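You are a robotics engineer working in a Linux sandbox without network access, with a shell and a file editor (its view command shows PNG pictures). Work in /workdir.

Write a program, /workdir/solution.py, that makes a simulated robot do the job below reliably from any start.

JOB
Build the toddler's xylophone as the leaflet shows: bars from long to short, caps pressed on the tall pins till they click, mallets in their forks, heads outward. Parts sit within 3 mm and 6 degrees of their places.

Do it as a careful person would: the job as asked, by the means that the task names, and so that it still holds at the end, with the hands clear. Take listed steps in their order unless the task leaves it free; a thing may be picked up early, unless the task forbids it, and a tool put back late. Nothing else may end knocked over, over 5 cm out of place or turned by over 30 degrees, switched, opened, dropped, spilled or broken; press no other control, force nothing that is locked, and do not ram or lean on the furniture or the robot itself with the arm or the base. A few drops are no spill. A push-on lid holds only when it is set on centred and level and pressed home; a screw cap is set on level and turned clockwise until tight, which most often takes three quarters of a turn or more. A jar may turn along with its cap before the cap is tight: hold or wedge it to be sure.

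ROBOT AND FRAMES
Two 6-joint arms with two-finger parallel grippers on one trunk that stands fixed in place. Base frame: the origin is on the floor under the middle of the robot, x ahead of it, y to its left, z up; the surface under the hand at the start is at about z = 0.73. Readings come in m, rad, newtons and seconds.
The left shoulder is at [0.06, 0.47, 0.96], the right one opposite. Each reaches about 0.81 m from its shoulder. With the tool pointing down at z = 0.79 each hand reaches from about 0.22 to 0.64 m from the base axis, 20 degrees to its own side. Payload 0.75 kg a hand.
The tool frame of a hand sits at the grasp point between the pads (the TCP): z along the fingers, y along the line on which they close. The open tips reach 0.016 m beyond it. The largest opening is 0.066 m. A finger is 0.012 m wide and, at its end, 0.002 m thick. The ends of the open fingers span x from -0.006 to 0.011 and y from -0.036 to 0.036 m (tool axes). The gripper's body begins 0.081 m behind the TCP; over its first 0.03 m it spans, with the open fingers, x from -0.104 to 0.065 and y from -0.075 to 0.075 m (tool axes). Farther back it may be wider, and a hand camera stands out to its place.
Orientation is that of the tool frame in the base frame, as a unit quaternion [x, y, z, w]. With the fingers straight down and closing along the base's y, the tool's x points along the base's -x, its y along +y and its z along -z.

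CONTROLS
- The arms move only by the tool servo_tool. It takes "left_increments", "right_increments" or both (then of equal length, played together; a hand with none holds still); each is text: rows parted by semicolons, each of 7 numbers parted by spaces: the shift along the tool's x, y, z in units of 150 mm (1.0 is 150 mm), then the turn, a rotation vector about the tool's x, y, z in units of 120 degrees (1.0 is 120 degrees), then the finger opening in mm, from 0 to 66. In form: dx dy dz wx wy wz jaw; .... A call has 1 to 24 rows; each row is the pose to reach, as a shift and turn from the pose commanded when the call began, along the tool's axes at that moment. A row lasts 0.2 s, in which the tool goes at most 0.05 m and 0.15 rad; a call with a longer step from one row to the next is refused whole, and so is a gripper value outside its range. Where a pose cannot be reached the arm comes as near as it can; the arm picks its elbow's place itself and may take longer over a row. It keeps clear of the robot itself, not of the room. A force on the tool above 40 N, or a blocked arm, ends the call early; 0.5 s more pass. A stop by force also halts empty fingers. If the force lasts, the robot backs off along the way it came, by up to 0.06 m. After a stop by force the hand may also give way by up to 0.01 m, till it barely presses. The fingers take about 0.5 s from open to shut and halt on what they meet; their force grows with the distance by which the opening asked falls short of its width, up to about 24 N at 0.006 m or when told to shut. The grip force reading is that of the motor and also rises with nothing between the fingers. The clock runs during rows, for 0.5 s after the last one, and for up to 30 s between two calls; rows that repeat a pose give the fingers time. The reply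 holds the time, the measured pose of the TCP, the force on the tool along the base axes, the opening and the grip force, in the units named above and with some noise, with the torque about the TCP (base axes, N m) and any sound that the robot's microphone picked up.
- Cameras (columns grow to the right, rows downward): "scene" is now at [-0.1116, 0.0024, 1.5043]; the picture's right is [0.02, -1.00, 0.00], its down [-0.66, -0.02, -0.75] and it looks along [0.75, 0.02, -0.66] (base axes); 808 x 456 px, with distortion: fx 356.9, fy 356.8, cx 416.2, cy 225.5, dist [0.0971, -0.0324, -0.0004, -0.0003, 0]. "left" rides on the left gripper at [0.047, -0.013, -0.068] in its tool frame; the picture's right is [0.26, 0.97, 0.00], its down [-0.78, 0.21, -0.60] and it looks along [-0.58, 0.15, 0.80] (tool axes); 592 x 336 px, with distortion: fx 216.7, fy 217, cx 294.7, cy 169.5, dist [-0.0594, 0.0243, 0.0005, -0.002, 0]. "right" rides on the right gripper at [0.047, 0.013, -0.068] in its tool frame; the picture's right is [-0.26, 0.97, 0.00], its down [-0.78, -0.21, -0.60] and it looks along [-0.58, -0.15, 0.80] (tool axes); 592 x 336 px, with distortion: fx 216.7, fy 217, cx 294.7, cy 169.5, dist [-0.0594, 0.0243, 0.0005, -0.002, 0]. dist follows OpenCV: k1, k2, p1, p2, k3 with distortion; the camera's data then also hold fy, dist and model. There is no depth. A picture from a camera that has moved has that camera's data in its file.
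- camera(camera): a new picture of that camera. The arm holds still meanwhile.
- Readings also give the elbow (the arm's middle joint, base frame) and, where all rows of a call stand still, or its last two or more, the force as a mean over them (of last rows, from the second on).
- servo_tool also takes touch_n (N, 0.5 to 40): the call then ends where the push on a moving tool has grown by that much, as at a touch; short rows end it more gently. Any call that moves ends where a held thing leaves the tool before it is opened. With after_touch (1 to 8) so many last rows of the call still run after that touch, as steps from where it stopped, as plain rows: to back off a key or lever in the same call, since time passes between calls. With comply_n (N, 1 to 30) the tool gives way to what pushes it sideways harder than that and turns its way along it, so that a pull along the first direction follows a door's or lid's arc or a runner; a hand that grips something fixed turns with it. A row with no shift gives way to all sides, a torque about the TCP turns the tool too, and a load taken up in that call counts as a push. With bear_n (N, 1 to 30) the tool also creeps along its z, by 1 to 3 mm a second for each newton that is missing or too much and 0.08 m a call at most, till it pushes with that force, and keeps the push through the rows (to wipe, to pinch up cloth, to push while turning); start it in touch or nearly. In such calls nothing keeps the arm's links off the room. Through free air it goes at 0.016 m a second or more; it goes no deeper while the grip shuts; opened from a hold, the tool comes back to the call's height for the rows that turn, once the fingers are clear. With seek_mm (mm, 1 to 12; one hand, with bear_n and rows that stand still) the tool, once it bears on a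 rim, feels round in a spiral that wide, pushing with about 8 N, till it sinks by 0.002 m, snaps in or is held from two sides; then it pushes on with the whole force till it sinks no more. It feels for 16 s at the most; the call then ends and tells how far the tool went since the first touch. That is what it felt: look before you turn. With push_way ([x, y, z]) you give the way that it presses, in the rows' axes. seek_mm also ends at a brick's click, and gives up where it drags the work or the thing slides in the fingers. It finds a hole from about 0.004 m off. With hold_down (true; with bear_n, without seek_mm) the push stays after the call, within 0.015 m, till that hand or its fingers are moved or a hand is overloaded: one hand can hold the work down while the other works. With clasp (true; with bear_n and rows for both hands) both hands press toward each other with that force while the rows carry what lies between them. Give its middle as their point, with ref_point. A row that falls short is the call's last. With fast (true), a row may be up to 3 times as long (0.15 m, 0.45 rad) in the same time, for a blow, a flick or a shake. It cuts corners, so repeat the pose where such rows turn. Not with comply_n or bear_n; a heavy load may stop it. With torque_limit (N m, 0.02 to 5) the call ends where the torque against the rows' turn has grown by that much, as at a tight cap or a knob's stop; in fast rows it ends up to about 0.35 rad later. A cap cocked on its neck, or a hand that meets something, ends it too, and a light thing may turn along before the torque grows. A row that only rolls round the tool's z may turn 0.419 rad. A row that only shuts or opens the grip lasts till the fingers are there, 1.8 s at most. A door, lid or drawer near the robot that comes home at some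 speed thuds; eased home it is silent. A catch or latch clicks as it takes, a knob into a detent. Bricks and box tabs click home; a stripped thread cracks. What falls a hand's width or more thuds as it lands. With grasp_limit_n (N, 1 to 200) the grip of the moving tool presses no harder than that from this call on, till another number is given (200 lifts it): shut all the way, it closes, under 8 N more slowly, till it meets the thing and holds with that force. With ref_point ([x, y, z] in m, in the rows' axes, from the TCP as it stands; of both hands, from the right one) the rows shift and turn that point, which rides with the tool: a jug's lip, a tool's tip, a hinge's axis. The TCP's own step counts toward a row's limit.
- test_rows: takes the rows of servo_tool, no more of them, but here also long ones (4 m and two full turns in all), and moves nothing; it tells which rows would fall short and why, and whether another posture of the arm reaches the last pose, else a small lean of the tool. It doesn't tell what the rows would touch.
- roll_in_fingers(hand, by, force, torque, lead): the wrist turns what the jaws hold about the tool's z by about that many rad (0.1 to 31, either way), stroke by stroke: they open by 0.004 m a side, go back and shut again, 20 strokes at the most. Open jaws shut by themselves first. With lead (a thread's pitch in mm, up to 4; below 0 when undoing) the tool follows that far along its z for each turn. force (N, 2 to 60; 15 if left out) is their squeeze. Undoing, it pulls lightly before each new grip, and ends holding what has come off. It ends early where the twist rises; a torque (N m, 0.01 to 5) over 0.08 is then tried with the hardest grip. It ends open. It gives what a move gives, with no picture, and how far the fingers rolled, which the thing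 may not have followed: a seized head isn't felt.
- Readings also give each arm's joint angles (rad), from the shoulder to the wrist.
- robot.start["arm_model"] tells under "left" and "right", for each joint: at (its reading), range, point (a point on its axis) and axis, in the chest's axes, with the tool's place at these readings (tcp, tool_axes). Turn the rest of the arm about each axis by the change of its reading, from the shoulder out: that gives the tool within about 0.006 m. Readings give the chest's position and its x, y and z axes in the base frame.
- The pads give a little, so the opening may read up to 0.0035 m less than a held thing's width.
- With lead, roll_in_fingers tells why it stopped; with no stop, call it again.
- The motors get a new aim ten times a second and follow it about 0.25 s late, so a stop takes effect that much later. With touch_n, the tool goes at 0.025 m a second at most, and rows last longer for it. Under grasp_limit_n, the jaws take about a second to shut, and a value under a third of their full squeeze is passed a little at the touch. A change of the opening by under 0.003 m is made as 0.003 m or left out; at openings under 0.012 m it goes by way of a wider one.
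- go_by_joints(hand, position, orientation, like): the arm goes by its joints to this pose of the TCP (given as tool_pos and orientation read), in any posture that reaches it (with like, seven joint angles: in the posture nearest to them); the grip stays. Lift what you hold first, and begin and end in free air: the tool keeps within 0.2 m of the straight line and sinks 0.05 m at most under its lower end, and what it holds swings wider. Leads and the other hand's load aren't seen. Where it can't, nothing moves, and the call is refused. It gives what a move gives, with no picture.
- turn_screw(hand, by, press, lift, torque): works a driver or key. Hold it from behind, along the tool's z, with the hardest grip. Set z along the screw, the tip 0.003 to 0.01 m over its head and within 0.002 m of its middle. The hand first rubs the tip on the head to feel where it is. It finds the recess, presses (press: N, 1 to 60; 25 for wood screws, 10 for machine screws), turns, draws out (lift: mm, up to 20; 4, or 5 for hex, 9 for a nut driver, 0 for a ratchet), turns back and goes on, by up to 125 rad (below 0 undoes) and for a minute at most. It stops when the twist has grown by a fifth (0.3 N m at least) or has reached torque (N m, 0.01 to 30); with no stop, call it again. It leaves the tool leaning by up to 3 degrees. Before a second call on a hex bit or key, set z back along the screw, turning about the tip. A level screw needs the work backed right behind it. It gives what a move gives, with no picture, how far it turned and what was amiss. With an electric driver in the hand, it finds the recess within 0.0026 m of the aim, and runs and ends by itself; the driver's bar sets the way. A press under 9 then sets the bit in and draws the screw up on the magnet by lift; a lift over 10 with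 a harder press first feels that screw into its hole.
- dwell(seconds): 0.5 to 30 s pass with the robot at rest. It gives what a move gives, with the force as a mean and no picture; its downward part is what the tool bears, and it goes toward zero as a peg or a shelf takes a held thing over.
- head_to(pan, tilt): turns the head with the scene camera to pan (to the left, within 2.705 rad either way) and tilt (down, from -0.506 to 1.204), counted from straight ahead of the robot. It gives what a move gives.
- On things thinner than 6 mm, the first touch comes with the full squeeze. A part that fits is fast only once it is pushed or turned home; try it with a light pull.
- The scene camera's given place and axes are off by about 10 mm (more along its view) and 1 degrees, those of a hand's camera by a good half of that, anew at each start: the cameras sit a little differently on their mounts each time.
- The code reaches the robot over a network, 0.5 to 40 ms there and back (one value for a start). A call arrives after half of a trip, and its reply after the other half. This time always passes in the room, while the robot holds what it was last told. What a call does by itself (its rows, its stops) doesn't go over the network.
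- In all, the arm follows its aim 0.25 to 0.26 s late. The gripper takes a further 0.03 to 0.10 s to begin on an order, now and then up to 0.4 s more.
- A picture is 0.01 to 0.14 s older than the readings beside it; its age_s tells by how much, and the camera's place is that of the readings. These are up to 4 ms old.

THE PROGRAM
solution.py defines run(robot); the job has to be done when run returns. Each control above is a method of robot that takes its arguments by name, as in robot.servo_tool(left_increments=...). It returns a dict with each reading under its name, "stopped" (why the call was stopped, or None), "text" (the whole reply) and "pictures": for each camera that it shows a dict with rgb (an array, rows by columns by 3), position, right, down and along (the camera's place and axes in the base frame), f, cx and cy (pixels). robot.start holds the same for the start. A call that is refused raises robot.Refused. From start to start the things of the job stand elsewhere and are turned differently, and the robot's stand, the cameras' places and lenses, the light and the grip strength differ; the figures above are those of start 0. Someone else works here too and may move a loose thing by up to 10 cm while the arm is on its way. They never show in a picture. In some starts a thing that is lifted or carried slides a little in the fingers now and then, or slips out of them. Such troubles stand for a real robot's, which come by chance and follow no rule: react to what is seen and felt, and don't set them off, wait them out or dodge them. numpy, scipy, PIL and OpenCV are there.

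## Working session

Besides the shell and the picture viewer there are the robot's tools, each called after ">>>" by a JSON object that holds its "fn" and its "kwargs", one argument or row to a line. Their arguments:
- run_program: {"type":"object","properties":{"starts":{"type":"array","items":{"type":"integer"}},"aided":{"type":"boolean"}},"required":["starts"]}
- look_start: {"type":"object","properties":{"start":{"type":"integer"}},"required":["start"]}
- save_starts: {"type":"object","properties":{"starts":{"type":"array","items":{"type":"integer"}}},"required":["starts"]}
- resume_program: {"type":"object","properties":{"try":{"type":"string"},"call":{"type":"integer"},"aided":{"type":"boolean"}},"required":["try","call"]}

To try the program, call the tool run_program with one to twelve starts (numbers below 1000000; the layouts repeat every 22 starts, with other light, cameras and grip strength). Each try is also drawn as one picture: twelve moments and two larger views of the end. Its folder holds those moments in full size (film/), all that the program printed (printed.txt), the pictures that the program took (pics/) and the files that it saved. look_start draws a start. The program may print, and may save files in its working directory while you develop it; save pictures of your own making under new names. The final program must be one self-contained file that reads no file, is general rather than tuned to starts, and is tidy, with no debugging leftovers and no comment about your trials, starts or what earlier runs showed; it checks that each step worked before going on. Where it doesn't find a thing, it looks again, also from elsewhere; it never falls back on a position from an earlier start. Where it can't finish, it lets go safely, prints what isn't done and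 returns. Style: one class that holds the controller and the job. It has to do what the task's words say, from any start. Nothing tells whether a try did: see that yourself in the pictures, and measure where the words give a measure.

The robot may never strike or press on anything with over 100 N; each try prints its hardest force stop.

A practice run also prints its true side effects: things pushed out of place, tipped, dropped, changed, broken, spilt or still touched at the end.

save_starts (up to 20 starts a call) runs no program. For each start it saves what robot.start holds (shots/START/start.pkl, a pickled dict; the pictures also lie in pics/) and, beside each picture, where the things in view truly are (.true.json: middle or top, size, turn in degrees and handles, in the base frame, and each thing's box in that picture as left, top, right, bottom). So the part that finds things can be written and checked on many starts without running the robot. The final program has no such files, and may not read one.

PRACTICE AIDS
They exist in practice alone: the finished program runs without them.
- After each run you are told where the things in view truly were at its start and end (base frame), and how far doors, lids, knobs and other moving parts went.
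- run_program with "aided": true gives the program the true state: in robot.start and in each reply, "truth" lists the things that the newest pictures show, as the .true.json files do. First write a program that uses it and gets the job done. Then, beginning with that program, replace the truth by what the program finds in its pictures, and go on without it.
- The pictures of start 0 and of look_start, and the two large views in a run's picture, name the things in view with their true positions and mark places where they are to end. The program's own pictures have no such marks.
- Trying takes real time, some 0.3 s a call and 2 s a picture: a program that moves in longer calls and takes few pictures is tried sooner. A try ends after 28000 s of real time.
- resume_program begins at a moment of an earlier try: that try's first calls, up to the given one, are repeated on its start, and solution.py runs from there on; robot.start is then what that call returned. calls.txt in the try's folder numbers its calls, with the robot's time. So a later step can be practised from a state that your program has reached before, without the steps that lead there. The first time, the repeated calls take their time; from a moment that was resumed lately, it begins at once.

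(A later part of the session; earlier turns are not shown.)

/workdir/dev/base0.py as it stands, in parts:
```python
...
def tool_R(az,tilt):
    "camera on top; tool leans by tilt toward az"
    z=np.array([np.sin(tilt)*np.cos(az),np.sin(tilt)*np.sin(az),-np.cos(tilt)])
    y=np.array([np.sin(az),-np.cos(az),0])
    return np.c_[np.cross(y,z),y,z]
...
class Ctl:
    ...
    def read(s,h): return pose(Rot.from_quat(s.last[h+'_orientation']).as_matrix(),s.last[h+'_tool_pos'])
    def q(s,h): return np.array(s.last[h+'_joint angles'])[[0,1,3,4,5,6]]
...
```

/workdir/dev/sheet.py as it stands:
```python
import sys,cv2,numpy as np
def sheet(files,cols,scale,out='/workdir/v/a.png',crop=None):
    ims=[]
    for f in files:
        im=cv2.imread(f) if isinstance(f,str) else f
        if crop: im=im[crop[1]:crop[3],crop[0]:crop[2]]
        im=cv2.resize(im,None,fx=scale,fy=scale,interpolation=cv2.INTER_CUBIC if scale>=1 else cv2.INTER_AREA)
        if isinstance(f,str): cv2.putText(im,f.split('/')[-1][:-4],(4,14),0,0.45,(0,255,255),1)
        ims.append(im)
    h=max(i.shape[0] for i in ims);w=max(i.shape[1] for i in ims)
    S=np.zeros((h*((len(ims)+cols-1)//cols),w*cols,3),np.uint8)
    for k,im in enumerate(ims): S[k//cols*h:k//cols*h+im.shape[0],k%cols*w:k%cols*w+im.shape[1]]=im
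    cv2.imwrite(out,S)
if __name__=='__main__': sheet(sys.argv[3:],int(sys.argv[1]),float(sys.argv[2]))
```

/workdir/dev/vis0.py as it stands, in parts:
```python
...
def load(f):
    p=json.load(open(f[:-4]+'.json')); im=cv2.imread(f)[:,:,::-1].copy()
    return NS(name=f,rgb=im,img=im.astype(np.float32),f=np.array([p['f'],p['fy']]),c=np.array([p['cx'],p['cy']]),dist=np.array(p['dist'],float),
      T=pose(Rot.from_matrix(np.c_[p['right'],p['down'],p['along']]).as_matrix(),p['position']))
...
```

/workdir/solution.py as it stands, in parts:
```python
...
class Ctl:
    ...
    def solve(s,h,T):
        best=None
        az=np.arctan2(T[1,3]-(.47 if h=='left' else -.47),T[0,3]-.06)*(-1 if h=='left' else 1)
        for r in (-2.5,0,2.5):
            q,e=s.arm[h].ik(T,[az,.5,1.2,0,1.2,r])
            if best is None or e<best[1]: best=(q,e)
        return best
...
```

View /workdir/start0/pics/000_scene.png

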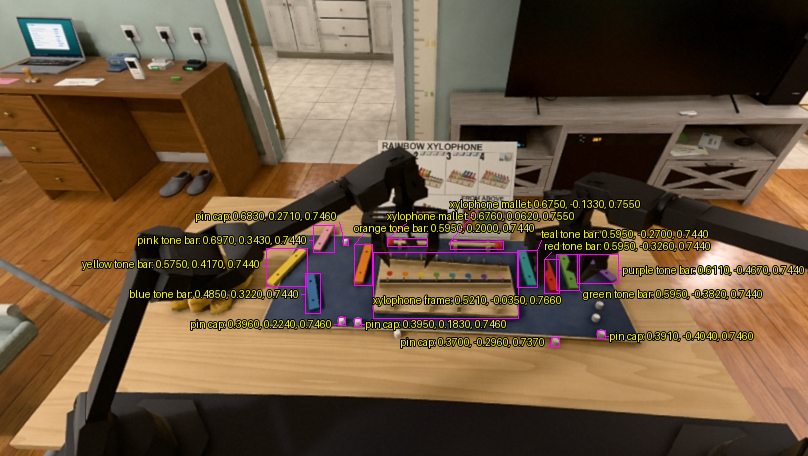

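```bash
cd /workdir; ls runs/004_start0/pics | grep png | tr '\n' ' '; echo; ls runs/005_start0/pics | grep png | tr '\n' ' '; echo; ls runs/006_start11/pics | grep png | tr '\n' ' '; echo; cat dev/e1.py; cat dev/e2.py; cat dev/e3.py; python3 -c "
import pickle,json
s=pickle.load(open('shots/0/start.pkl','rb'));print(s.keys());print(s['arm_model'])
print(open('shots/0/pics/000_scene.true.json').read()[:1800])"
```

```text
000_left.png 000_right.png 000_scene.png 005_left.png 007_left.png 009_left.png 013_left.png 017_left.png 020_left.png 022_left.png 023_scene.png 026_left.png 029_left.png 
000_left.png 000_right.png 000_scene.png 006_left.png 008_left.png 010_left.png 013_left.png 015_left.png 017_left.png 019_left.png 021_left.png 023_left.png 026_left.png 028_left.png 030_left.png 032_left.png 034_left.png 036_left.png 039_left.png 041_left.png 043_left.png 045_left.png 047_left.png 049_left.png 052_left.png 054_left.png 056_left.png 058_left.png 060_left.png 062_left.png 065_left.png 067_left.png 069_left.png 071_left.png 073_left.png 075_left.png 078_left.png 080_left.png 082_left.png 084_left.png 086_left.png 088_left.png 091_left.png 093_left.png 095_left.png 098_left.png 102_left.png 104_left.png 107_left.png 109_left.png 113_left.png 117_left.png 121_left.png 126_right.png 128_right.png 130_right.png 134_right.png 136_right.png 139_right.png 141_right.png 145_right.png 149_right.png 153_right.png 155_right.png 159_right.png 161_right.png 163_right.png 166_right.png 168_right.png 170_right.png 172_right.png 174_right.png 
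000_left.png 000_right.png 000_scene.png 002_right.png 005_right.png 007_right.png 011_right.png 013_right.png 
def run(robot):
    c=Ctl(robot); print(os.getcwd(), os.listdir('.'), os.path.exists('/workdir/dev'))
    try:
        D=np.radians
        r=c.joint('right',pose(tool_R(D(20),D(20)),[.42,-.36,.98])); print(r['text'],list(r),list(r['pictures']),c.err('right'))
        r=c.joint('left',pose(tool_R(D(-20),D(30)),[.50,.10,.98])); print(c.err('left'))
        r=c.call('camera',camera='left'); print(r['text'],list(r),list(r['pictures']))
        for az,t,p in [(0,35,[.52,.05,.90]),(0,35,[.52,.05,.84]),(-40,38,[.58,.05,.83]),(-40,38,[.48,.05,.83]),(-30,45,[.66,.12,.85]),(-10,100,[.58,.02,.92])]:
            r=c.joint('left',pose(tool_R(D(az),D(t)),p)); print(c.err('left'),c.q('left'),r['left_contact_force'])
            if 'left' not in r['pictures']: c.call('camera',camera='left')
        c.call('camera',camera='scene')
        r=c.joint('left',pose(tool_R(D(0),D(35)),[.40,.20,.90]))
        r=c.joint('left',pose(tool_R(D(0),D(35)),[.40,.20,.80]))
        if 'left' not in r['pictures']: c.call('camera',camera='left')
        r=c.joint('left',pose(tool_R(D(0),D(35)),[.59,.20,.80]))
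        if 'left' not in r['pictures']: c.call('camera',camera='left')
        for l in c.log: print(l[0],round(l[4],2),l[2].get('clock'),list(l[2].get('pictures',{})))
    finally: c.save()
def run(robot):
    c=Ctl(robot)
    try:
        D=np.radians
        h='left'
        c.joint(h,pose(tool_R(D(0),D(35)),[.51,.08,.90]))
        c.joint(h,pose(tool_R(D(0),D(35)),[.51,.08,.83]))
        a=c.arm[h]; q0,_=a.ik(c.cmd[h],c.q(h))
        sg=np.array([1,-1,1,1,1,1])*np.array([.002,.003,.003,.005,.005,.005])
        for k in list(range(1,11))+list(range(9,-11,-1))+list(range(-9,1)):
            c.rows(h,[a.fk(q0+k*sg)]*2)
            c.call('camera',camera=h)
        c.call('dwell',seconds=3); c.call('camera',camera=h)
        for az,t,p in [(0,35,[.50,.05,.95]),(0,20,[.50,.12,.88]),(-65,35,[.50,.10,.88]),(-60,40,[.55,.02,.84]),(-75,40,[.46,.0,.84]),(-60,55,[.5,.1,.86]),(0,55,[.47,.1,.87]),(-80,65,[.52,.13,.89]),(0,70,[.47,.05,.90])]:
            c.joint(h,pose(tool_R(D(az),D(t)),p)); c.call('camera',camera=h)
        c.joint(h,pose(tool_R(D(0),D(30)),[.40,.35,.95]))
        h='right'
        for az,t,p in [(0,35,[.50,-.1,.95]),(0,35,[.51,-.15,.83]),(0,20,[.50,-.17,.88]),(65,35,[.50,-.15,.88]),(60,40,[.55,-.07,.84]),(75,40,[.46,-.05,.84]),(60,55,[.5,-.15,.86]),(0,55,[.47,-.15,.87]),(80,65,[.52,-.2,.89]),(0,70,[.47,-.1,.90]),(10,45,[.63,-.16,.84]),(60,45,[.65,-.18,.84])]:
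            c.joint(h,pose(tool_R(D(az),D(t)),p)); c.call('camera',camera=h)
        for j in (50,40,30,24,16,8,0):
            c.rows(h,[c.cmd[h]]*4,jaw=j); c.call('camera',camera=h)
    finally: c.save()
def run(robot):
    c=Ctl(robot); np.set_printoptions(linewidth=200,suppress=True,precision=1)
    try:
        D=np.radians
        h='right'
        for az,t,p in [(40,35,[.335,-.37,.86]),(40,35,[.335,-.37,.78]),(80,50,[.335,-.39,.79]),(-60,45,[.335,-.35,.79]),(-60,35,[.335,-.35,.9])]:
            c.joint(h,pose(tool_R(D(az),D(t)),p)); c.call('camera',camera=h)
        c.joint(h,pose(tool_R(D(0),D(38)),[.53,-.08,.90]))
        T0=pose(tool_R(D(0),D(38)),[.53,-.08,.83]); c.joint(h,T0)
        a=c.arm[h]; q0,_=a.ik(c.cmd[h],c.q(h))
        def rep(tag): 
            q=a.ik(c.read(h),c.q(h))[0]; print(tag,1000*(q-q0),c.err(h))
        for k in range(6): c.rows(h,[T0]*2); rep('A')
        for k in list(range(1,11))+list(range(9,-1,-1)): c.rows(h,[a.fk(q0+np.eye(6)[4]*.002*k)]*2); rep('B%3d'%(2*k))
        for k in list(range(2,12)): c.rows(h,[a.fk(q0+np.eye(6)[0]*.0015*k)]*2); rep('C%5.1f'%(1.5*k))
        for k in range(1,11): c.rows(h,[pose(np.eye(3),[0,0,-.002*k])@T0]*2); rep('D')
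        up=lambda z:pose(np.eye(3),[0,0,z])@T0
        for k in range(5):
            c.rows(h,[up(.03)]*2+[up(z) for z in np.linspace(.027,0,10)]+[T0]); rep('E')
        d=np.array([.008,.015,.009,.006,.006,.006])
        for k in range(5):
            c.rows(h,[up(.03)]*2+[T0]+[a.fk(q0+d*s*(-1)**i) for i,s in enumerate(np.linspace(2,.6,14))]+[T0]); rep('F')
    finally: c.save()
dict_keys(['stopped', 'text', 'clock', 'left_tool_pos', 'left_orientation', 'left_contact_force', 'left_torque', 'left_grip_width', 'left_gripper_force', 'left_joint angles', 'left_elbow', 'right_tool_pos', 'right_orientation', 'right_contact_force', 'right_torque', 'right_grip_width', 'right_gripper_force', 'right_joint angles', 'right_elbow', 'chest position', 'chest axes', 'head pan, tilt', 'pictures', 'arm_model'])
{'left': {'at': [0.96848, 0.61593, 0.0, 0.77615, 0.00175, 1.77535, 0.96307], 'range': [[-3.05433, 3.05433], [-1.81514, 1.22173], [0.0, 0.0], [0.03491, 3.10669], [-3.05433, 3.05433], [-1.8326, 2.19911], [-3.05433, 3.05433]], 'point': [[0.06, 0.47, -0.0481], [0.06, 0.47, 0.0], [0.06, 0.47, 0.0], [0.1857, 0.2871, 0.2105], [0.2972, 0.125, 0.246], [0.353, 0.0439, 0.2638], [0.3513, 0.046, 0.1591]], 'axis': [[0.0, 0.0, -1.0], [0.824, 0.5666, 0.0], [0.0, 0.0, 0.0], [0.824, 0.5666, 0.0], [-0.5576, 0.8109, -0.1778], [0.8242, 0.5663, -0.0017], [0.016, -0.0202, 0.9997]], 'slides': [False, False, False, False, False, False, False], 'tcp': [0.3499, 0.0479, 0.0641], 'tool_axes': [[-0.9999, 0.0047, 0.0153], [0.005, 0.9998, 0.0201], [-0.0152, 0.0202, -0.9997]]}, 'right': {'at': [0.68557, 0.05603, 0.0, 1.71932, 0.00122, 1.38527, 0.68312], 'range': [[-3.05433, 3.05433], [-1.81514, 1.22173], [0.0, 0.0], [0.03491, 3.10669], [-3.05433, 3.05433], [-1.8326, 2.19911], [-3.05433, 3.05433]], 'point': [[0.06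, -0.47, -0.048], [0.06, -0.47, 0.0], [0.06, -0.47, 0.0], [0.119, -0.4217, 0.2962], [0.2706, -0.2977, 0.2555], [0.3464, -0.2357, 0.2352], [0.3448, -0.2369, 0.1305]], 'axis': [[0.0, 0.0, 1.0], [-0.6331, 0.774, 0.0], [0.0, 0.0, 0.0], [-0.6331, 0.774, 0.0], [0.7579, 0.6199, -0.2032], [-0.6329, 0.7742, 0.0012], [-0.0155, -0.0111, -0.9998]], 'slides': [False, False, False, False, False, False, False], 'tcp': [0.3434, -0.2379, 0.0355], 'tool_axes': [[-0.9999, -0.0013, 0.0147], [-0.0015, 0.9999, -0.0111], [-0.0147, -0.0111, -0.9998]]}}
{"time_s": 0.0, "things": [{"name": "xylophone frame", "centre": [0.521, -0.035, 0.766], "size": [0.37, 0.192, 0.054], "yaw": -90.0, "tilt": 0, "foot_top_z": [0.739, 0.793], "box": [373, 252, 518, 318]}, {"name": "red tone bar", "centre": [0.595, -0.326, 0.744], "size": [0.024, 0.16, 0.011], "yaw": -88.0, "tilt": 0, "foot_top_z": [0.739, 0.75], "box": [544, 259, 559, 293]}, {"name": "orange tone bar", "centre": [0.595, 0.2, 0.744], "size": [0.024, 0.151, 0.011], "yaw": -93.0, "tilt": 0, "foot_top_z": [0.739, 0.75], "box": [354, 244, 372, 285]}, {"name": "yellow tone bar", "centre": [0.575, 0.417, 0.744], "size": [0.024, 0.143, 0.011], "yaw": 69.0, "tilt": 0, "foot_top_z": [0.739, 0.75], "box": [266, 248, 307, 286]}, {"name": "green tone bar", "centre": [0.595, -0.382, 0.744], "size": [0.024, 0.138, 0.011], "yaw": -91.0, "tilt": 0, "foot_top_z": [0.739, 0.75], "box": [556, 254, 579, 290]}, {"name": "teal tone bar", "centre": [0.595, -0.27, 0.744], "size": [0.024, 0.131, 0.011], "yaw": -88.0, "tilt": 0, "foot_top_z": [0.739, 0.75], "box": [517, 250, 537, 287]}, {"name": "blue tone bar", "centre": [0.485, 0.322, 0.744], "size": [0.024, 0.123, 0.011], "yaw": -69.0, "tilt": 0, "foot_top_z": [0.739, 0.75], "box": [305, 273, 320, 313]}, {"name": "purple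 tone bar", "centre": [0.611, -0.467, 0.744], "size": [0.024, 0.116, 0.011], "yaw": 119.0, "tilt": 0, "foot_top_z": [0.739, 0.75], "box": [577, 254, 618, 283]}, {"name": "pink tone bar", "centre": [0.697, 0.343, 0.744], "size": [0.024, 0.113, 0.011], "yaw": -98.0, "tilt": 0, "foot_top_z": [0.739, 0.75], "box": [313, 225, 334, 252]}, {"name": "xylophone mallet", "centre": [0.676, 0.062, 0.755], "size": [0.161, 0.026, 0.026], "yaw": 90.0, "tilt": 7, "foot_top_z": [0.74, 0.769], "box": [387, 238, 427, 246]}, {"name": "xylophone mal
```

```bash
cd /workdir; python3 dev/sheet.py 3 1 $(ls runs/004_start0/pics/*left.png | head -12)
```

```text
(no output)
```

View /workdir/v/a.png

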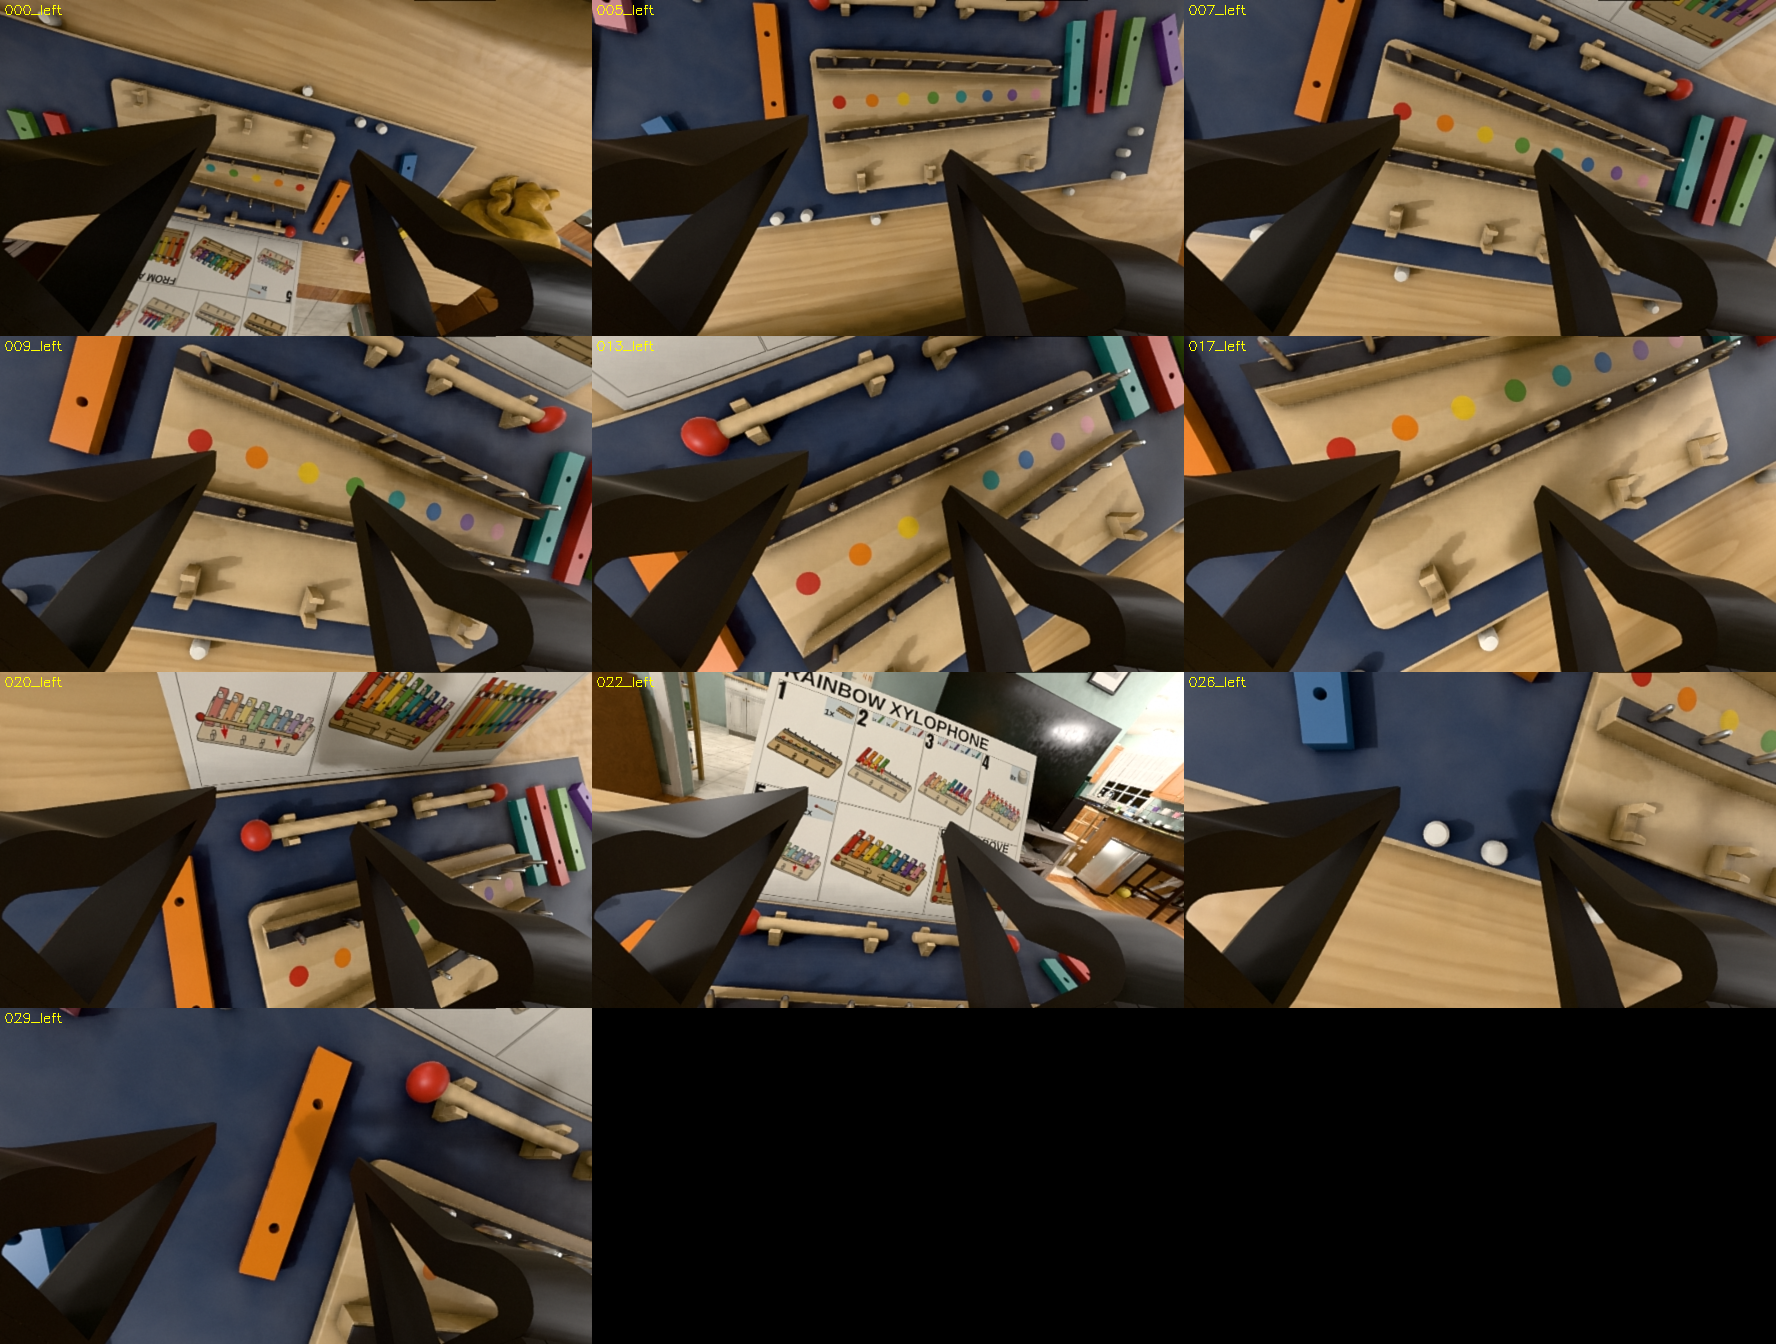

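```bash
mkdir -p /workdir/src; cd /workdir; cat > src/a_geometry.py <<'EOF'
"""Builds the toy xylophone: bars on the pins, caps on the tall pins, mallets in the forks.

The arms' readings are calibrated against the xylophone's frame, and every part is measured
with a hand camera before it is gripped and again in the grip. Lengths are in metres; the
world's axes are those of the robot's base, with z counted from the top of the mat.
"""
from types import SimpleNamespace

import cv2
import numpy as np
from scipy import ndimage
from scipy.spatial import ConvexHull
from scipy.spatial.transform import Rotation

MM = 0.001
DEG = np.pi / 180
EX, EY, EZ = np.eye(3)


# ---------------------------------------------------------------- poses

def turn(vector):
    return Rotation.from_rotvec(vector).as_matrix()


def about(axis, angle):
    return turn(np.multiply.outer(angle, axis))


def pose(rotation, position):
    shape = np.broadcast_shapes(np.shape(rotation)[:-2], np.shape(position)[:-1])
    T = np.zeros(shape + (4, 4))
    T[..., :3, :3], T[..., :3, 3], T[..., 3, 3] = rotation, position, 1
    return T


def shift(x=0.0, y=0.0, z=0.0):
    return pose(np.eye(3), [x, y, z])


def flat(x, y, z, yaw):
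    return pose(about(EZ, yaw), [x, y, z])


def heading(T):
    return np.arctan2(T[1, 0], T[0, 0])


def inv(T):
    return np.linalg.inv(T)


def apply(T, points):
    return np.asarray(points) @ np.swapaxes(T[..., :3, :3], -1, -2) + (
        T[:3, 3] if T.ndim == 2 else T[..., None, :3, 3])


def from_twist(x):
    return pose(turn(x[..., 3:]), x[..., :3])


def to_twist(T):
    return np.concatenate([T[..., :3, 3], Rotation.from_matrix(T[..., :3, :3]).as_rotvec()], -1)


def length(v):
    return np.linalg.norm(v, axis=-1)


def unit(v):
    return v / np.maximum(length(v), 1e-12)[..., None]


def grid(*axes):
    """All combinations of the values, one to a row."""
    return np.stack(np.meshgrid(*axes, indexing="ij"), -1).reshape(-1, len(axes))


def spread(millimetres, degrees):
    """Covariance of a pose from its standard deviations."""
    return np.diag(np.r_[np.ones(3) * millimetres * MM, np.ones(3) * degrees * DEG] ** 2)


def leaning(azimuth, tilt):
    """The tool's axes when it leans by tilt toward azimuth, with its camera on top."""
    return about(EZ, azimuth) @ about(EY, -np.asarray(tilt)) @ np.diag([1.0, -1.0, -1.0])


# ---------------------------------------------------------------- the arms

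HANDS = ("left", "right")
SIDE = {"left": 1, "right": -1}
SHOULDER = {"left": np.array([0.06, 0.47, 0.96]), "right": np.array([0.06, -0.47, 0.96])}
UPPER_ARM, FOREARM, HAND_LENGTH = 0.3059, 0.3, 0.2
JOINT_LOW = np.array([-1.7, -1.0, 0.22, -2.2, 0.25, -3.0])
JOINT_HIGH = np.array([1.7, 1.39, 2.7, 2.2, 2.1, 3.0])
MOUNT = {"left": from_twist(np.r_[0.0474, -0.013, -0.0677, np.radians([-31.15, -23.96, 72.41])]),
         "right": from_twist(np.r_[0.0474, 0.013, -0.0677, np.radians([-25.7, -33.38, 100.81])])}


def forward(hand, q):
    """The tool's pose in the base frame. The joints turn about z, y, y, z, y, z in turn."""
    upper = about(EZ, q[..., 0]) @ about(EY, q[..., 1])
    fore = upper @ about(EY, q[..., 2])
    tool = fore @ about(EZ, q[..., 3]) @ about(EY, q[..., 4]) @ about(EZ, q[..., 5])
    reach = UPPER_ARM * upper[..., 2] + FOREARM * fore[..., 2] + HAND_LENGTH * tool[..., 2]
    return pose(tool, SHOULDER[hand] + reach)


def inverse(hand, T):
    """Joint angles for a tool pose, elbow up. Out of reach, the elbow's angle is negative."""
    wrist = T[..., :3, 3] - HAND_LENGTH * T[..., :3, 2] - SHOULDER[hand]
    waist = np.arctan2(wrist[..., 1], wrist[..., 0])
    cosine = ((wrist ** 2).sum(-1) - UPPER_ARM ** 2 - FOREARM ** 2) / (2 * UPPER_ARM * FOREARM)
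    elbow = np.arccos(np.clip(cosine, -1, 1)) - np.maximum(cosine - 1, 0)
    shoulder = (np.arctan2(length(wrist[..., :2]), wrist[..., 2])
                - np.arctan2(FOREARM * np.sin(elbow), UPPER_ARM + FOREARM * np.cos(elbow)))
    R = about(EY, -shoulder - elbow) @ about(EZ, -waist) @ T[..., :3, :3]
    return np.stack([waist, shoulder, elbow, np.arctan2(R[..., 1, 2], R[..., 0, 2]),
                     np.arccos(np.clip(R[..., 2, 2], -1, 1)), np.arctan2(R[..., 2, 1], -R[..., 2, 0])], -1)


def leeway(q):
    """How far the joints are from the ends of their working range."""
    return np.minimum(q - JOINT_LOW, JOINT_HIGH - q).min(-1)

EOF
cat > dev/t1.py <<'EOF'
exec(open('/workdir/src/a_geometry.py').read())
import pickle
np.set_printoptions(linewidth=200,suppress=True,precision=3)
L=pickle.load(open('runs/005_start0/log.pkl','rb'))
for h in HANDS:
    E=[]
    for l in L:
        r=l[2]
        if h+'_tool_pos' not in r: continue
        T=pose(Rotation.from_quat(r[h+'_orientation']).as_matrix(),r[h+'_tool_pos']); q=inverse(h,T); j=np.array(r[h+'_joint angles'])[[0,1,3,4,5,6]]
        E.append(np.r_[q,j,abs(forward(h,q)-T).max()])
    print(np.array(E)[[0,5,50,-1]])
print(leaning(.3,.6)); 
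import sys; sys.path.insert(0,'dev'); from base0 import tool_R; print(tool_R(.3,.6))
print([l[2]['text'] for l in L if l[0]=='servo_tool'][3])
print(pickle.load(open('dev/fing.pkl','rb'))[0])
EOF
python3 dev/t1.py
```

```text
[[-0.865  0.842  1.042  0.577  0.904  1.98   0.866  0.648  1.239 -0.579  0.902 -1.977  0.   ]
 [-0.865  0.945  1.115  0.657  0.779  1.845  0.866  0.75   1.311 -0.656  0.778 -1.847  0.   ]
 [-0.571  0.775  1.575 -1.821  0.403 -1.023  0.571  0.579  1.77   1.817  0.407  1.026  0.   ]
 [-0.461  0.007  2.067  0.374  0.616  2.416  0.459 -0.188  2.264 -0.37   0.614 -2.421  0.   ]]
[[ 0.685  0.251  1.523 -0.     1.385  0.683  0.686  0.056  1.719  0.     1.386  0.684  0.   ]
 [ 0.685  0.251  1.523 -0.     1.385  0.683  0.686  0.056  1.719 -0.002  1.386  0.684  0.   ]
 [ 0.686  0.252  1.522 -0.002  1.387  0.685  0.686  0.058  1.719 -0.002  1.388  0.684  0.   ]
 [ 0.315  1.091  0.891  0.824  0.711  1.893  0.316  0.895  1.087  0.826  0.709  1.89   0.   ]]
[[ 0.788  0.296  0.539]
 [ 0.244 -0.955  0.167]
 [ 0.565  0.    -0.825]]
[[ 0.788  0.296  0.539]
 [ 0.244 -0.955  0.167]
 [ 0.565  0.    -0.825]]
clock: 8.2
left_tool_pos: [0.5085, 0.0776, 0.8371]
left_orientation: [0.953, 0.006, 0.302, 0.004]
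left_contact_force: [1.2, -0.5, 1.4]
left_torque: [-0.01, -0.02, 0.0]
left_grip_width: 0.066
left_gripper_force: 0.1
left_joint angles: [0.864, 0.749, 0.0, 1.302, -0.668, 0.777, -1.855]
left_elbow: [0.221, 0.2811, 1.1391]
right_tool_pos: [0.3436, -0.2383, 0.9956]
right_orientation: [-0.001, 1.0, -0.006, -0.007]
right_contact_force: [0.7, -1.0, -0.2]
right_torque: [0.01, -0.01, 0.01]
right_grip_width: 0.066
right_gripper_force: 0.1
right_joint angles: [0.686, 0.056, 0.0, 1.719, 0.0, 1.386, 0.684]
right_elbow: [0.119, -0.4221, 1.256]
left joints allow a turn about the tool's z of: [1.222, -4.887]
chest position: [0.0001, -0.0, 0.96]
chest axes: [[1.0, 0.0, 0.0], [0.0, 1.0, 0.0], [0.0, 0.0, 1.0]]
head pan, tilt: [0.024, 0.723]
{'zt': 0.016, 'xt': np.float64(0.009134071181525984), 'xb': np.float64(-0.0007063874596573734), 'y0': np.float64(-0.00016944650016859707), 'yo0': np.float64(0.0018367952701563001), 'xt1': np.float64(0.019034828691984373), 'yi1': np.float64(0.0025323637625516717), 'xb1': np.float64(-0.017266723104518215), 'yb1': np.float64(0.0044500345862144184), 'xo1': np.float64(0.015539364156657449), 'yo1': np.float64(0.01567550189128231)}
```

```bash
cd /workdir; ls src; cat > src/b_models.py <<'EOF'

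# ---------------------------------------------------------------- shapes of the things
# The frame's own axes: x away from the robot, y to the left, origin under the plate's middle.

MAT_HEIGHT, TABLE = 0.739, -9 * MM
PLATE = np.array([91.1, 185, 12]) * MM
BAR_NAMES = ("red", "orange", "yellow", "green", "teal", "blue", "purple", "pink")
BAR_LENGTH = 0.16 * 2 ** (-np.array([0, 2, 4, 5, 7, 9, 11, 12]) / 24)
BAR_WIDTH, BAR_THICKNESS, HOLE_RADIUS = 24 * MM, 11 * MM, 3.5 * MM
HOLE_OFFSET = 0.276 * BAR_LENGTH
SLOT_X, SLOT_Y = 33.4 * MM, (3.5 - np.arange(8)) * 44 * MM
DOT_RADIUS = 8.7 * MM
RAILS = ((70.85 * MM, 0.0435), (-3.93 * MM, -0.0443))        # x at the middle, and slope
RAIL_TOP, RAIL_HALF_LENGTH, FELT_HALF_WIDTH = 30.7 * MM, 175.8 * MM, 6 * MM
TALL_PIN, SHORT_PIN = RAIL_TOP + 22 * MM, RAIL_TOP + 16 * MM
CAP_RADIUS, CAP_HEIGHT = 8 * MM, 14 * MM
FORK_X, FORK_Y, FORK_SEAT = -74.5 * MM, (35 * MM, 135 * MM), 15.5 * MM
HEAD_Y, HEAD_RADIUS, HANDLE_RADIUS, HANDLE_LENGTH = 165.3 * MM, 13 * MM, 6.25 * MM, 148 * MM

WOOD = np.array([185.0, 150.0, 100.0])
DOT_COLOURS = np.array([[170, 35, 20], [205, 115, 15], [195, 160, 30], [80, 125, 40],
                        [45, 125, 105], [45, 80, 120], [110, 60, 120], [195, 125, 115]], float)


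def box(T, half):
    return SimpleNamespace(T=T, half=np.asarray(half, float))


def moved(T, boxes):
    return [box(T @ b.T, b.half) for b in boxes]


def fork_boxes(x, y, floor):
    return [box(shift(x, y, floor + 11 * MM), np.array([12.5, 5, 11]) * MM)]


def frame_boxes():
    boxes = [box(shift(z=PLATE[2] / 2), PLATE * [1, 1, 0.5])]
    for x, slope in RAILS:
        boxes.append(box(flat(x, 0, RAIL_TOP / 2, -slope), [7 * MM, RAIL_HALF_LENGTH, RAIL_TOP / 2]))
    for y, offset in zip(SLOT_Y, HOLE_OFFSET):
        for x, top in ((SLOT_X + offset, TALL_PIN), (SLOT_X - offset, SHORT_PIN)):
            boxes.append(box(shift(x, y, (top + RAIL_TOP) / 2), [2.5 * MM, 2.5 * MM, (top - RAIL_TOP) / 2]))
    for y in FORK_Y:
        boxes += fork_boxes(FORK_X, y, PLATE[2]) + fork_boxes(FORK_X, -y, PLATE[2])
    return boxes


def finger_corners(jaw, side):
    """Corners of a finger's outline in the tool's axes."""
    corners = np.array([[-1, -0.2, 16], [9.1, -0.2, 16], [-1, 2, 16], [9.1, 2, 16],
                        [19, 2.5, -16], [15.5, 15.7, -16], [-17.3, 4.4, -30], [-14, 20, -30],
                        [24, 3.5, -30], [20, 24, -30]]) * MM
    return (corners + [0, jaw / 2, 0]) * [1, side, 1]


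# ---------------------------------------------------------------- outlines for fitting
# An outline has a row for each point: its place, the edge's direction, the way out of the thing,
# and the mix of colours that grows outward (zeros where any change of colour will do).

def edge(a, b, outward, mix=(0, 0, 0), step=4 * MM):
    a, b = np.asarray(a, float), np.asarray(b, float)
    count = max(2, int(length(b - a) / step))
    points = a + np.outer((np.arange(count) + 0.5) / count, b - a)
    return np.c_[points, np.tile(np.r_[unit(b - a), outward, mix], (count, 1))]


def ring(centre, radius, mix=(0, 0, 0), count=16):
    angle = np.arange(count) * 2 * np.pi / count
    out = np.c_[np.cos(angle), np.sin(angle), 0 * angle]
    return np.c_[centre + radius * out, np.cross(EZ, out), out, np.tile(mix, (count, 1))]


def frame_outline(eye):
    rows = []
    for out in (EX, EY, -EX, -EY):
        along = np.cross(EZ, out)
        reach, half = abs(out @ PLATE), abs(along @ PLATE) - 12 * MM
        middle = out * reach + EZ * (PLATE[2] if eye @ out < reach else 0)
        rows.append(edge(middle - half * along, middle + half * along, out, (-0.8, -0.2, 0.3)))
    for x, slope in RAILS:
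        middle, along = np.array([x, 0, RAIL_TOP]), RAIL_HALF_LENGTH * np.array([slope, 1, 0])
        for side in (1, -1):
            across = side * FELT_HALF_WIDTH * EX
            rows.append(edge(middle + across - along, middle + across + along, side * EX, (0.6, 0.4, 0)))
            end = middle + side * along
            rows.append(edge(end - 4 * MM * EX, end + 4 * MM * EX, side * EY, (0.6, 0.4, 0), 2 * MM))
    for y, colour in zip(SLOT_Y, DOT_COLOURS):
        mix = WOOD - colour
        rows.append(ring([SLOT_X, y, PLATE[2]], DOT_RADIUS, unit(mix - 0.7 * WOOD * (mix @ WOOD) / (WOOD @ WOOD))))
    return np.vstack(rows)


def finger_outline(jaw, eye):
    rows, lighter = [], (0.5, 0.3, 0.4)
    for side in (1, -1):
        def at(x, y, z):
            return np.array([x * MM, side * (jaw / 2 + y * MM), z * MM])
        rows.append(edge(at(9.5, 2.67, 14.1), at(14.26, 12.9, -9.6), EX, lighter, 1.3 * MM))
        if side * eye[1] < jaw / 2 - 2 * MM:
            rows.append(edge(at(-1.7, 0.11, 13.2), at(-16.44, 4.22, -27.7), -EX, lighter, 1.8 * MM))
            rows.append(edge(at(7.2, -0.17, 16), at(1.3, -0.17, 16), EZ, lighter, 0.9 * MM))
    return np.vstack(rows)

EOF
cat > src/c_vision.py <<'EOF'

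# ---------------------------------------------------------------- pictures

def make_view(picture, T, balance):
    """A picture with its lens and the camera's pose T; `free` marks what the hand doesn't hide."""
    image = picture["rgb"].astype(np.float32) * np.float32(balance)
    return SimpleNamespace(image=image, T=T, free=np.ones(image.shape[:2], np.uint8),
                           focal=np.array([picture["f"], picture["fy"]]),
                           centre=np.array([picture["cx"], picture["cy"]]), lens=picture["dist"])


def project(view, points):
    """Pixels of points given in the camera's axes."""
    depth = np.maximum(points[..., 2], 1e-4)
    x, y = points[..., 0] / depth, points[..., 1] / depth
    r = np.minimum(x * x + y * y, 4)
    k1, k2, p1, p2, k3 = view.lens
    gain = 1 + r * (k1 + r * (k2 + r * k3))
    bent = np.stack([x * gain + 2 * p1 * x * y + p2 * (r + 2 * x * x),
                     y * gain + p1 * (r + 2 * y * y) + 2 * p2 * x * y], -1)
    return np.clip(bent * view.focal + view.centre, -1e4, 1e4)


def pixels_of(view, points):
    return project(view, apply(inv(view.T), points))


def sample(image, pixels, smooth=cv2.INTER_CUBIC):
    rows = np.float32(pixels).reshape(-1, pixels.shape[-2], 2)
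    values = cv2.remap(image, rows, None, smooth, borderMode=cv2.BORDER_REPLICATE)
    return values.reshape(pixels.shape[:-1] + image.shape[2:])


def in_sight(view, pixels):
    size = np.array(view.free.shape[::-1])
    inside = ((pixels > 3) & (pixels < size - 4)).all(-1)
    return inside & (sample(view.free, pixels, cv2.INTER_NEAREST) > 0)


def hide(view, corners, margin=3):
    """Marks the convex thing with these corners, in the camera's axes, as being in the way."""
    points = corners[:, None] + (corners - corners[:, None]) * np.linspace(0, 0.5, 9)[:, None, None, None]
    points = points.reshape(-1, 3)
    points = points[length(points[:, :2]) < 2.5 * points[:, 2]]
    if len(points) > 2:
        outline = cv2.convexHull(np.int32(np.round(project(view, points))))
        cv2.fillConvexPoly(view.free, outline, 0)
        cv2.polylines(view.free, [outline], True, 0, 2 * margin)


def shadowed(points, eye, boxes):
    """Which points lie behind one of the boxes, seen from the eye."""
    if not boxes:
        return np.zeros(len(points), bool)
    back = inv(np.array([b.T for b in boxes]))
    half = np.array([b.half for b in boxes])[:, None] + MM
    start = apply(back, points)
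    ray = unit(apply(back, eye[None]) - start) + 1e-9
    first, second = (-half - start) / ray, (half - start) / ray
    enter, leave = np.minimum(first, second).max(-1), np.maximum(first, second).min(-1)
    return ((enter < leave) & (leave > 3 * MM)).any(0)


def visible_outline(view, outline, T, boxes):
    """The outline's rows that the view shows, with their pixels and outward normals."""
    to_camera = inv(view.T) @ T
    rows = outline(inv(to_camera)[:3, 3])
    pixels = project(view, apply(to_camera, rows[:, :3]))
    keep = in_sight(view, pixels) & ~shadowed(apply(T, rows[:, :3]), view.T[:3, 3], boxes)
    rows, pixels = rows[keep], pixels[keep]
    along, out = (project(view, apply(to_camera, rows[:, :3] + 1e-4 * rows[:, k:k + 3])) - pixels for k in (3, 6))
    normals = unit(along)[:, ::-1] * [1, -1]
    return rows, pixels, normals * np.where((normals * out).sum(1) < 0, -1, 1)[:, None]


def find_edges(image, pixels, normals, mixes, reach):
    """Looks along each normal for the nearest strong edge: its offset in pixels, and if there is one."""
    steps = np.arange(-reach - 1.5, reach + 1.51, 0.25)
    line = pixels[:, None] + normals[:, None] * steps[:, None]
    profile = np.mean([sample(image, line + k * normals[:, None, ::-1] * [1, -1]) for k in (-0.8, 0, 0.8)], 0)
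    slope = ndimage.gaussian_filter1d(profile, 2, axis=1, order=1) * 4
    if image.ndim == 2:
        strength = -slope
    else:
        strength = np.where(mixes.any(1)[:, None], (slope * mixes[:, None]).sum(-1), length(slope) * 0.7)
    peak = (strength[:, 5:-5] >= strength[:, 4:-6]) & (strength[:, 5:-5] >= strength[:, 6:-4])
    weighted = strength[:, 5:-5] * peak * np.exp(-0.5 * (steps[5:-5] / reach) ** 2)
    best, each = np.argmax(weighted, 1) + 5, np.arange(len(pixels))
    before, top, after = (strength[each, best + k] for k in (-1, 0, 1))
    offsets = steps[best] + 0.25 * np.clip(0.5 * (before - after) / (before - 2 * top + after - 1e-9), -1, 1)
    return offsets, (weighted.max(1) > 0) & (top > 5)


def fit_outline(views, outline, expected, covariance, reaches, start=None, boxes=(), layer="image"):
    """Moves a thing's pose till its outline lies on the edges in the views.

    The covariance, in the thing's own axes, tells how far it may be from the expected pose.
    The result has the pose, its covariance, and the number and share of the points that agree.
    """
    T = expected if start is None else start
    prior = inv(covariance)
    information, count, total = prior, 0, 1
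    for reach in reaches:
        slopes, offsets, total = [np.zeros((0, 6))], [np.zeros(0)], 0
        for view in views:
            rows, pixels, normals = visible_outline(view, outline, T, boxes)
            if len(rows) < 3:
                continue
            offset, found = find_edges(getattr(view, layer), pixels, normals, rows[:, 9:], reach)
            to_camera = inv(view.T) @ T
            pull = np.stack([((project(view, apply(to_camera, rows[:, :3] + 1e-5 * axis)) - pixels) * normals).sum(1)
                             for axis in (EX, EY, EZ)], -1) / 1e-5
            slopes.append(np.c_[pull, np.cross(rows[:, :3], pull)][found])
            offsets.append(offset[found])
            total += len(rows)
        slopes, offsets = np.vstack(slopes), np.concatenate(offsets)
        astray, step = to_twist(inv(expected) @ T), np.zeros(6)
        for scale in (2, 1, 0.5, 0.3, 0.3):
            weights = 1 / (1 + ((offsets - slopes @ step) / (scale * reach)) ** 2) / (0.3 + 0.2 * reach) ** 2
            information = slopes.T @ (slopes * weights[:, None]) + prior
            step = np.linalg.solve(information, slopes.T @ (weights * offsets) - prior @ astray)
        T = T @ from_twist(step)
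        count = int((abs(offsets - slopes @ step) < 0.7).sum())
    return SimpleNamespace(T=T, covariance=inv(information), count=count, share=count / max(total, 1))


def best_placement(view, outline, candidates, boxes=(), blur=2.5):
    """Of poses close to each other, the one that lays the outline on the strongest edges."""
    middle = candidates[len(candidates) // 2]
    rows, _, normals = visible_outline(view, outline, middle, boxes)
    if len(rows) < 10:
        return middle
    every = max(1, len(rows) // 120)
    rows, normals = rows[::every], normals[::every]
    soft = cv2.GaussianBlur(view.image, (0, 0), blur)
    pixels = project(view, apply(inv(view.T) @ candidates, rows[:, :3]))
    rise = sample(soft, pixels + blur * normals, cv2.INTER_LINEAR) - sample(soft, pixels - blur * normals, cv2.INTER_LINEAR)
    score = np.sqrt(np.clip((rise * rows[:, 9:]).sum(-1), 0, 60)) * in_sight(view, pixels)
    return candidates[np.argmax(score.sum(1))]

EOF
cat > src/d_control.py <<'EOF'

# ---------------------------------------------------------------- the controller and the job

class Setback(Exception):
    """A step didn't work out; the job looks at things afresh and goes on."""


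class XylophoneBuilder:
    # What is estimated: for each arm its joint offsets, its base's place and its camera's mount,
    # and then the frame's x, y and heading.
    ARM_STATE = {"left": slice(0, 15), "right": slice(15, 30)}
    FRAME_STATE = slice(30, 33)
    ARM_DOUBT = np.r_[np.array([1.5, 1.5, 1.5, 3, 3, 3]) * DEG, np.array([2, 2, 6]) * MM, [0.5 * MM] * 3, [0.3 * DEG] * 3]
    FRAME_DOUBT = np.array([0.03, 0.03, 5 * DEG])

    def __init__(self, robot):
        self.robot = robot
        self.reading = robot.start
        self.command = {hand: self.joints(hand) for hand in HANDS}
        self.jaw = {hand: 66 * MM for hand in HANDS}
        # How far each joint trails its command when it has moved down and when it has moved up.
        self.trail = {hand: np.array([[-6.5, -11, -9, -7, -5, -5], [6.5, 19, 9, 7, 5, 5]]) * 0.001 for hand in HANDS}
        self.mount = dict(MOUNT)
        self.balance = {hand: np.ones(3) for hand in HANDS}
        self.state = np.zeros(33)
        self.doubt = np.diag(np.r_[self.ARM_DOUBT, self.ARM_DOUBT, self.FRAME_DOUBT] ** 2)

    # ------------------------------------------------------------ where the hands are

    def joints(self, hand):
        """The joint angles as the motors read them."""
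        rotation = Rotation.from_quat(self.reading[hand + "_orientation"]).as_matrix()
        return inverse(hand, pose(rotation, self.reading[hand + "_tool_pos"]))

    def tool_at(self, hand, q, state=None):
        """Where the tool truly is when the motors read q."""
        arm = (self.state if state is None else state)[self.ARM_STATE[hand]]
        return shift(*(arm[6:9] - MAT_HEIGHT * EZ)) @ forward(hand, q + arm[:6])

    def joints_for(self, hand, T):
        arm = self.state[self.ARM_STATE[hand]]
        q = inverse(hand, shift(*(MAT_HEIGHT * EZ - arm[6:9])) @ T)
        out_of_reach = q[..., 2] <= 0
        q = q - arm[:6]
        q[..., 2] = np.where(out_of_reach, np.minimum(q[..., 2], 0), q[..., 2])
        q[..., 5] = (q[..., 5] + np.pi) % (2 * np.pi) - np.pi
        return q

    def tool(self, hand):
        return self.tool_at(hand, self.joints(hand))

    def camera_mount(self, hand, state=None):
        return self.mount[hand] @ from_twist((self.state if state is None else state)[self.ARM_STATE[hand]][9:])

    def frame(self, state=None):
        x, y, yaw = (self.state if state is None else state)[self.FRAME_STATE]
        return flat(x, y, 0, yaw)

    # ------------------------------------------------------------ moving

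    def call(self, control, **arguments):
        reply = getattr(self.robot, control)(**arguments)
        if "left_tool_pos" in reply:
            self.reading = reply
        return reply

    def send(self, hand, rows, **options):
        """Plays joint commands, one to a row. Returns False if the robot cut the move short."""
        for first in range(0, len(rows), 24):
            part = np.array(rows[first:first + 24])
            steps = to_twist(inv(forward(hand, self.command[hand])) @ forward(hand, part))
            steps /= np.repeat([0.15, 120 * DEG], 3)
            text = "; ".join(" ".join(f"{v:.6f}" for v in step) + f" {self.jaw[hand] / MM:.1f}" for step in steps)
            reply = self.call("servo_tool", **{hand + "_increments": text}, **options)
            self.command[hand] = part[-1]
            if reply["stopped"]:
                self.command[hand] = self.joints(hand) + self.trail[hand].mean(0)
                return False
        return True

    def follow(self, hand, waypoints, pace=1.0, rest=1):
        """Runs through joint commands, starting and ending gently. Pace 1 is 0.2 m a second."""
        corners = np.vstack([self.command[hand], waypoints])
        at = np.linspace(0, len(corners) - 1, 40 * len(corners))
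        path = np.stack([np.interp(at, np.arange(len(corners)), column) for column in corners.T], -1)
        poses = forward(hand, path)
        steps = to_twist(inv(poses[:-1]) @ poses[1:])
        effort = np.max([length(steps[:, :3]) / 0.04, length(steps[:, 3:]) / 0.14,
                         abs(np.diff(path, axis=0)).max(1) / 0.2], 0) / pace
        done = np.r_[0, np.cumsum(effort + 1e-9)]
        count, ramp = 1, np.ones(1)
        while ramp.sum() < done[-1] or (pace > 1 and count < 3):
            count += 1
            ramp = np.minimum(1, np.minimum(np.arange(1, count + 1), np.arange(count, 0, -1)) / (1 + pace))
        marks = np.cumsum(ramp) / ramp.sum() * done[-1]
        rows = np.stack([np.interp(marks, done, column) for column in path.T], -1)
        return self.send(hand, list(rows) + [rows[-1]] * rest, fast=bool(pace > 1))

    def lead(self, hand, start, goal):
        """The command that lets friction bring the joints to rest at the goal, coming from start."""
        low, high = self.trail[hand]
        blend = np.clip((goal - start) / 0.001, -1, 1)
        return goal + (low + high) / 2 + blend * (high - low) / 2

    def anchor(self, hand, q):
        """Gives the arm an absolute command, so that the following increments count from a known pose."""
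        T = forward(hand, q)
        like = np.insert((q - [0, 0.195, -0.195, 0, 0, 0]) * np.array([-SIDE[hand], 1, 1, -SIDE[hand], 1, -SIDE[hand]]), 2, 0)
        self.call("go_by_joints", hand=hand, position=T[:3, 3].tolist(),
                  orientation=Rotation.from_matrix(T[:3, :3]).as_quat().tolist(), like=like.tolist())
        self.command[hand] = q

    # ------------------------------------------------------------ looking

    def look(self, hand):
        picture = self.call("camera", camera=hand)["pictures"][hand]
        q = self.joints(hand)
        view = make_view(picture, self.tool_at(hand, q) @ self.camera_mount(hand), self.balance[hand])
        view.hand, view.q, view.jaw = hand, q, self.reading[hand + "_grip_width"]
        return view

EOF
cat > dev/x1.py <<'EOF'
import pickle, time
np.set_printoptions(linewidth=200,suppress=True,precision=1)
class Dev(XylophoneBuilder):
    def __init__(s,r): s.log=[]; super().__init__(r)
    def call(s,c,**k):
        t=time.time(); r=super().call(c,**k); s.log.append((c,k,r,{h:s.command[h].copy() for h in HANDS},time.time()-t))
        if r.get('stopped'): print('STOPPED',c,r['stopped'])
        return r
    def go(s,h,az,t,p,pace=2):
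        q=s.joints_for(h,pose(leaning(az*DEG,t*DEG),p))
        if leeway(q)<0: print('leeway',h,az,t,p,q*100)
        t0=s.reading['clock']; s.follow(h,[q],pace); print(h,'err',1000*(s.joints(h)-q),'dt %.1f'%(s.reading['clock']-t0),s.reading[h+'_contact_force'])
def run(robot):
    s=Dev(robot)
    try:
        for h in HANDS:
            q=s.joints(h); s.anchor(h,q); print(h,'anchor',1000*(s.joints(h)-q),s.reading['clock'])
        print(s.reading['text'])
        s.go('left',-20,30,[.36,.40,.26]); s.go('right',20,30,[.36,-.40,.26])
        for h in HANDS:
            g=SIDE[h]
            for az,t,p in [(0,36,[.52,.06,.20]),(0,36,[.53,.06,.10]),(-70,40,[.53,.03,.11]),(-20,15,[.50,.12,.13]),(-15,50,[.45,.08,.12]),(-20,36,[.53,.30,.2]),(0+30,36,[.52,.45,.2]),(-20,30,[.36,.40,.26])]:
                s.go(h,az*g,t,np.array(p)*[1,g,1]); s.look(h)
        # the right gripper from outside
        s.go('left',-70,75,[.42,.13,.30])
        for az,t in [(0,36),(10,0),(80,36),(-60,36)]:
            s.go('right',az,t,[.45,-.10,.10]); s.look('left'); s.call('camera',camera='scene')
        s.jaw['right']=0.0
        s.go('right',0,36,[.45,-.10,.10]); s.look('left'); s.look('right')
        s.go('left',-20,30,[.36,.40,.26])
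        # stiffness: closed fingertips on the table
        h='right'
        s.go(h,20,40,[.33,-.05,.08]); s.go(h,20,40,[.33,-.05,.03],1)
        q0=s.joints(h); T0=forward(h,q0)
        for d in list(range(10,90,10))+list(range(70,-10,-10)):
            q=inverse(h,shift(z=-d*MM)@T0); s.send(h,[q]*3)
            print(d,1000*(forward(h,s.joints(h))-T0)[:3,3],1000*(q-s.joints(h)),s.reading[h+'_contact_force'],s.reading[h+'_torque'])
        s.go(h,20,40,[.33,-.05,.08])
    finally: pickle.dump(s.log,open('log.pkl','wb'))
EOF
cat > dev/mk.sh <<'EOF'
#!/bin/bash
# builds solution.py from src/, with optional dev tails
cd /workdir; cat src/*.py > dev/main.py; cat dev/main.py "$@" > solution.py; python3 -m py_compile solution.py && wc -l solution.py
EOF
chmod +x dev/mk.sh; dev/mk.sh dev/x1.py; python3 - <<'EOF'
import json
for t in json.load(open('/workdir/shots/3/pics/000_scene.true.json'))['things']: print(t['name'],t['centre'],t['yaw'])
EOF
```

```text
a_geometry.py
530 solution.py
xylophone frame [0.521, 0.015, 0.766] -90.0
red tone bar [0.595, -0.276, 0.744] -88.0
orange tone bar [0.595, 0.25, 0.744] -93.0
yellow tone bar [0.635, 0.466, 0.744] 101.0
green tone bar [0.557, -0.409, 0.744] 177.0
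teal tone bar [0.595, -0.22, 0.744] -88.0
blue tone bar [0.685, 0.38, 0.744] 97.0
purple tone bar [0.702, -0.336, 0.744] 180.0
pink tone bar [0.595, 0.306, 0.744] -91.0
xylophone mallet [0.676, 0.113, 0.755] 90.0
xylophone mallet [0.676, -0.083, 0.755] -90.0
pin cap [0.389, 0.166, 0.746] 56.0
pin cap [0.366, -0.184, 0.737] -130.0
pin cap [0.734, 0.332, 0.737] 46.0
pin cap [0.604, -0.444, 0.746] -109.0
pin cap [0.41, 0.396, 0.746] 159.0
```

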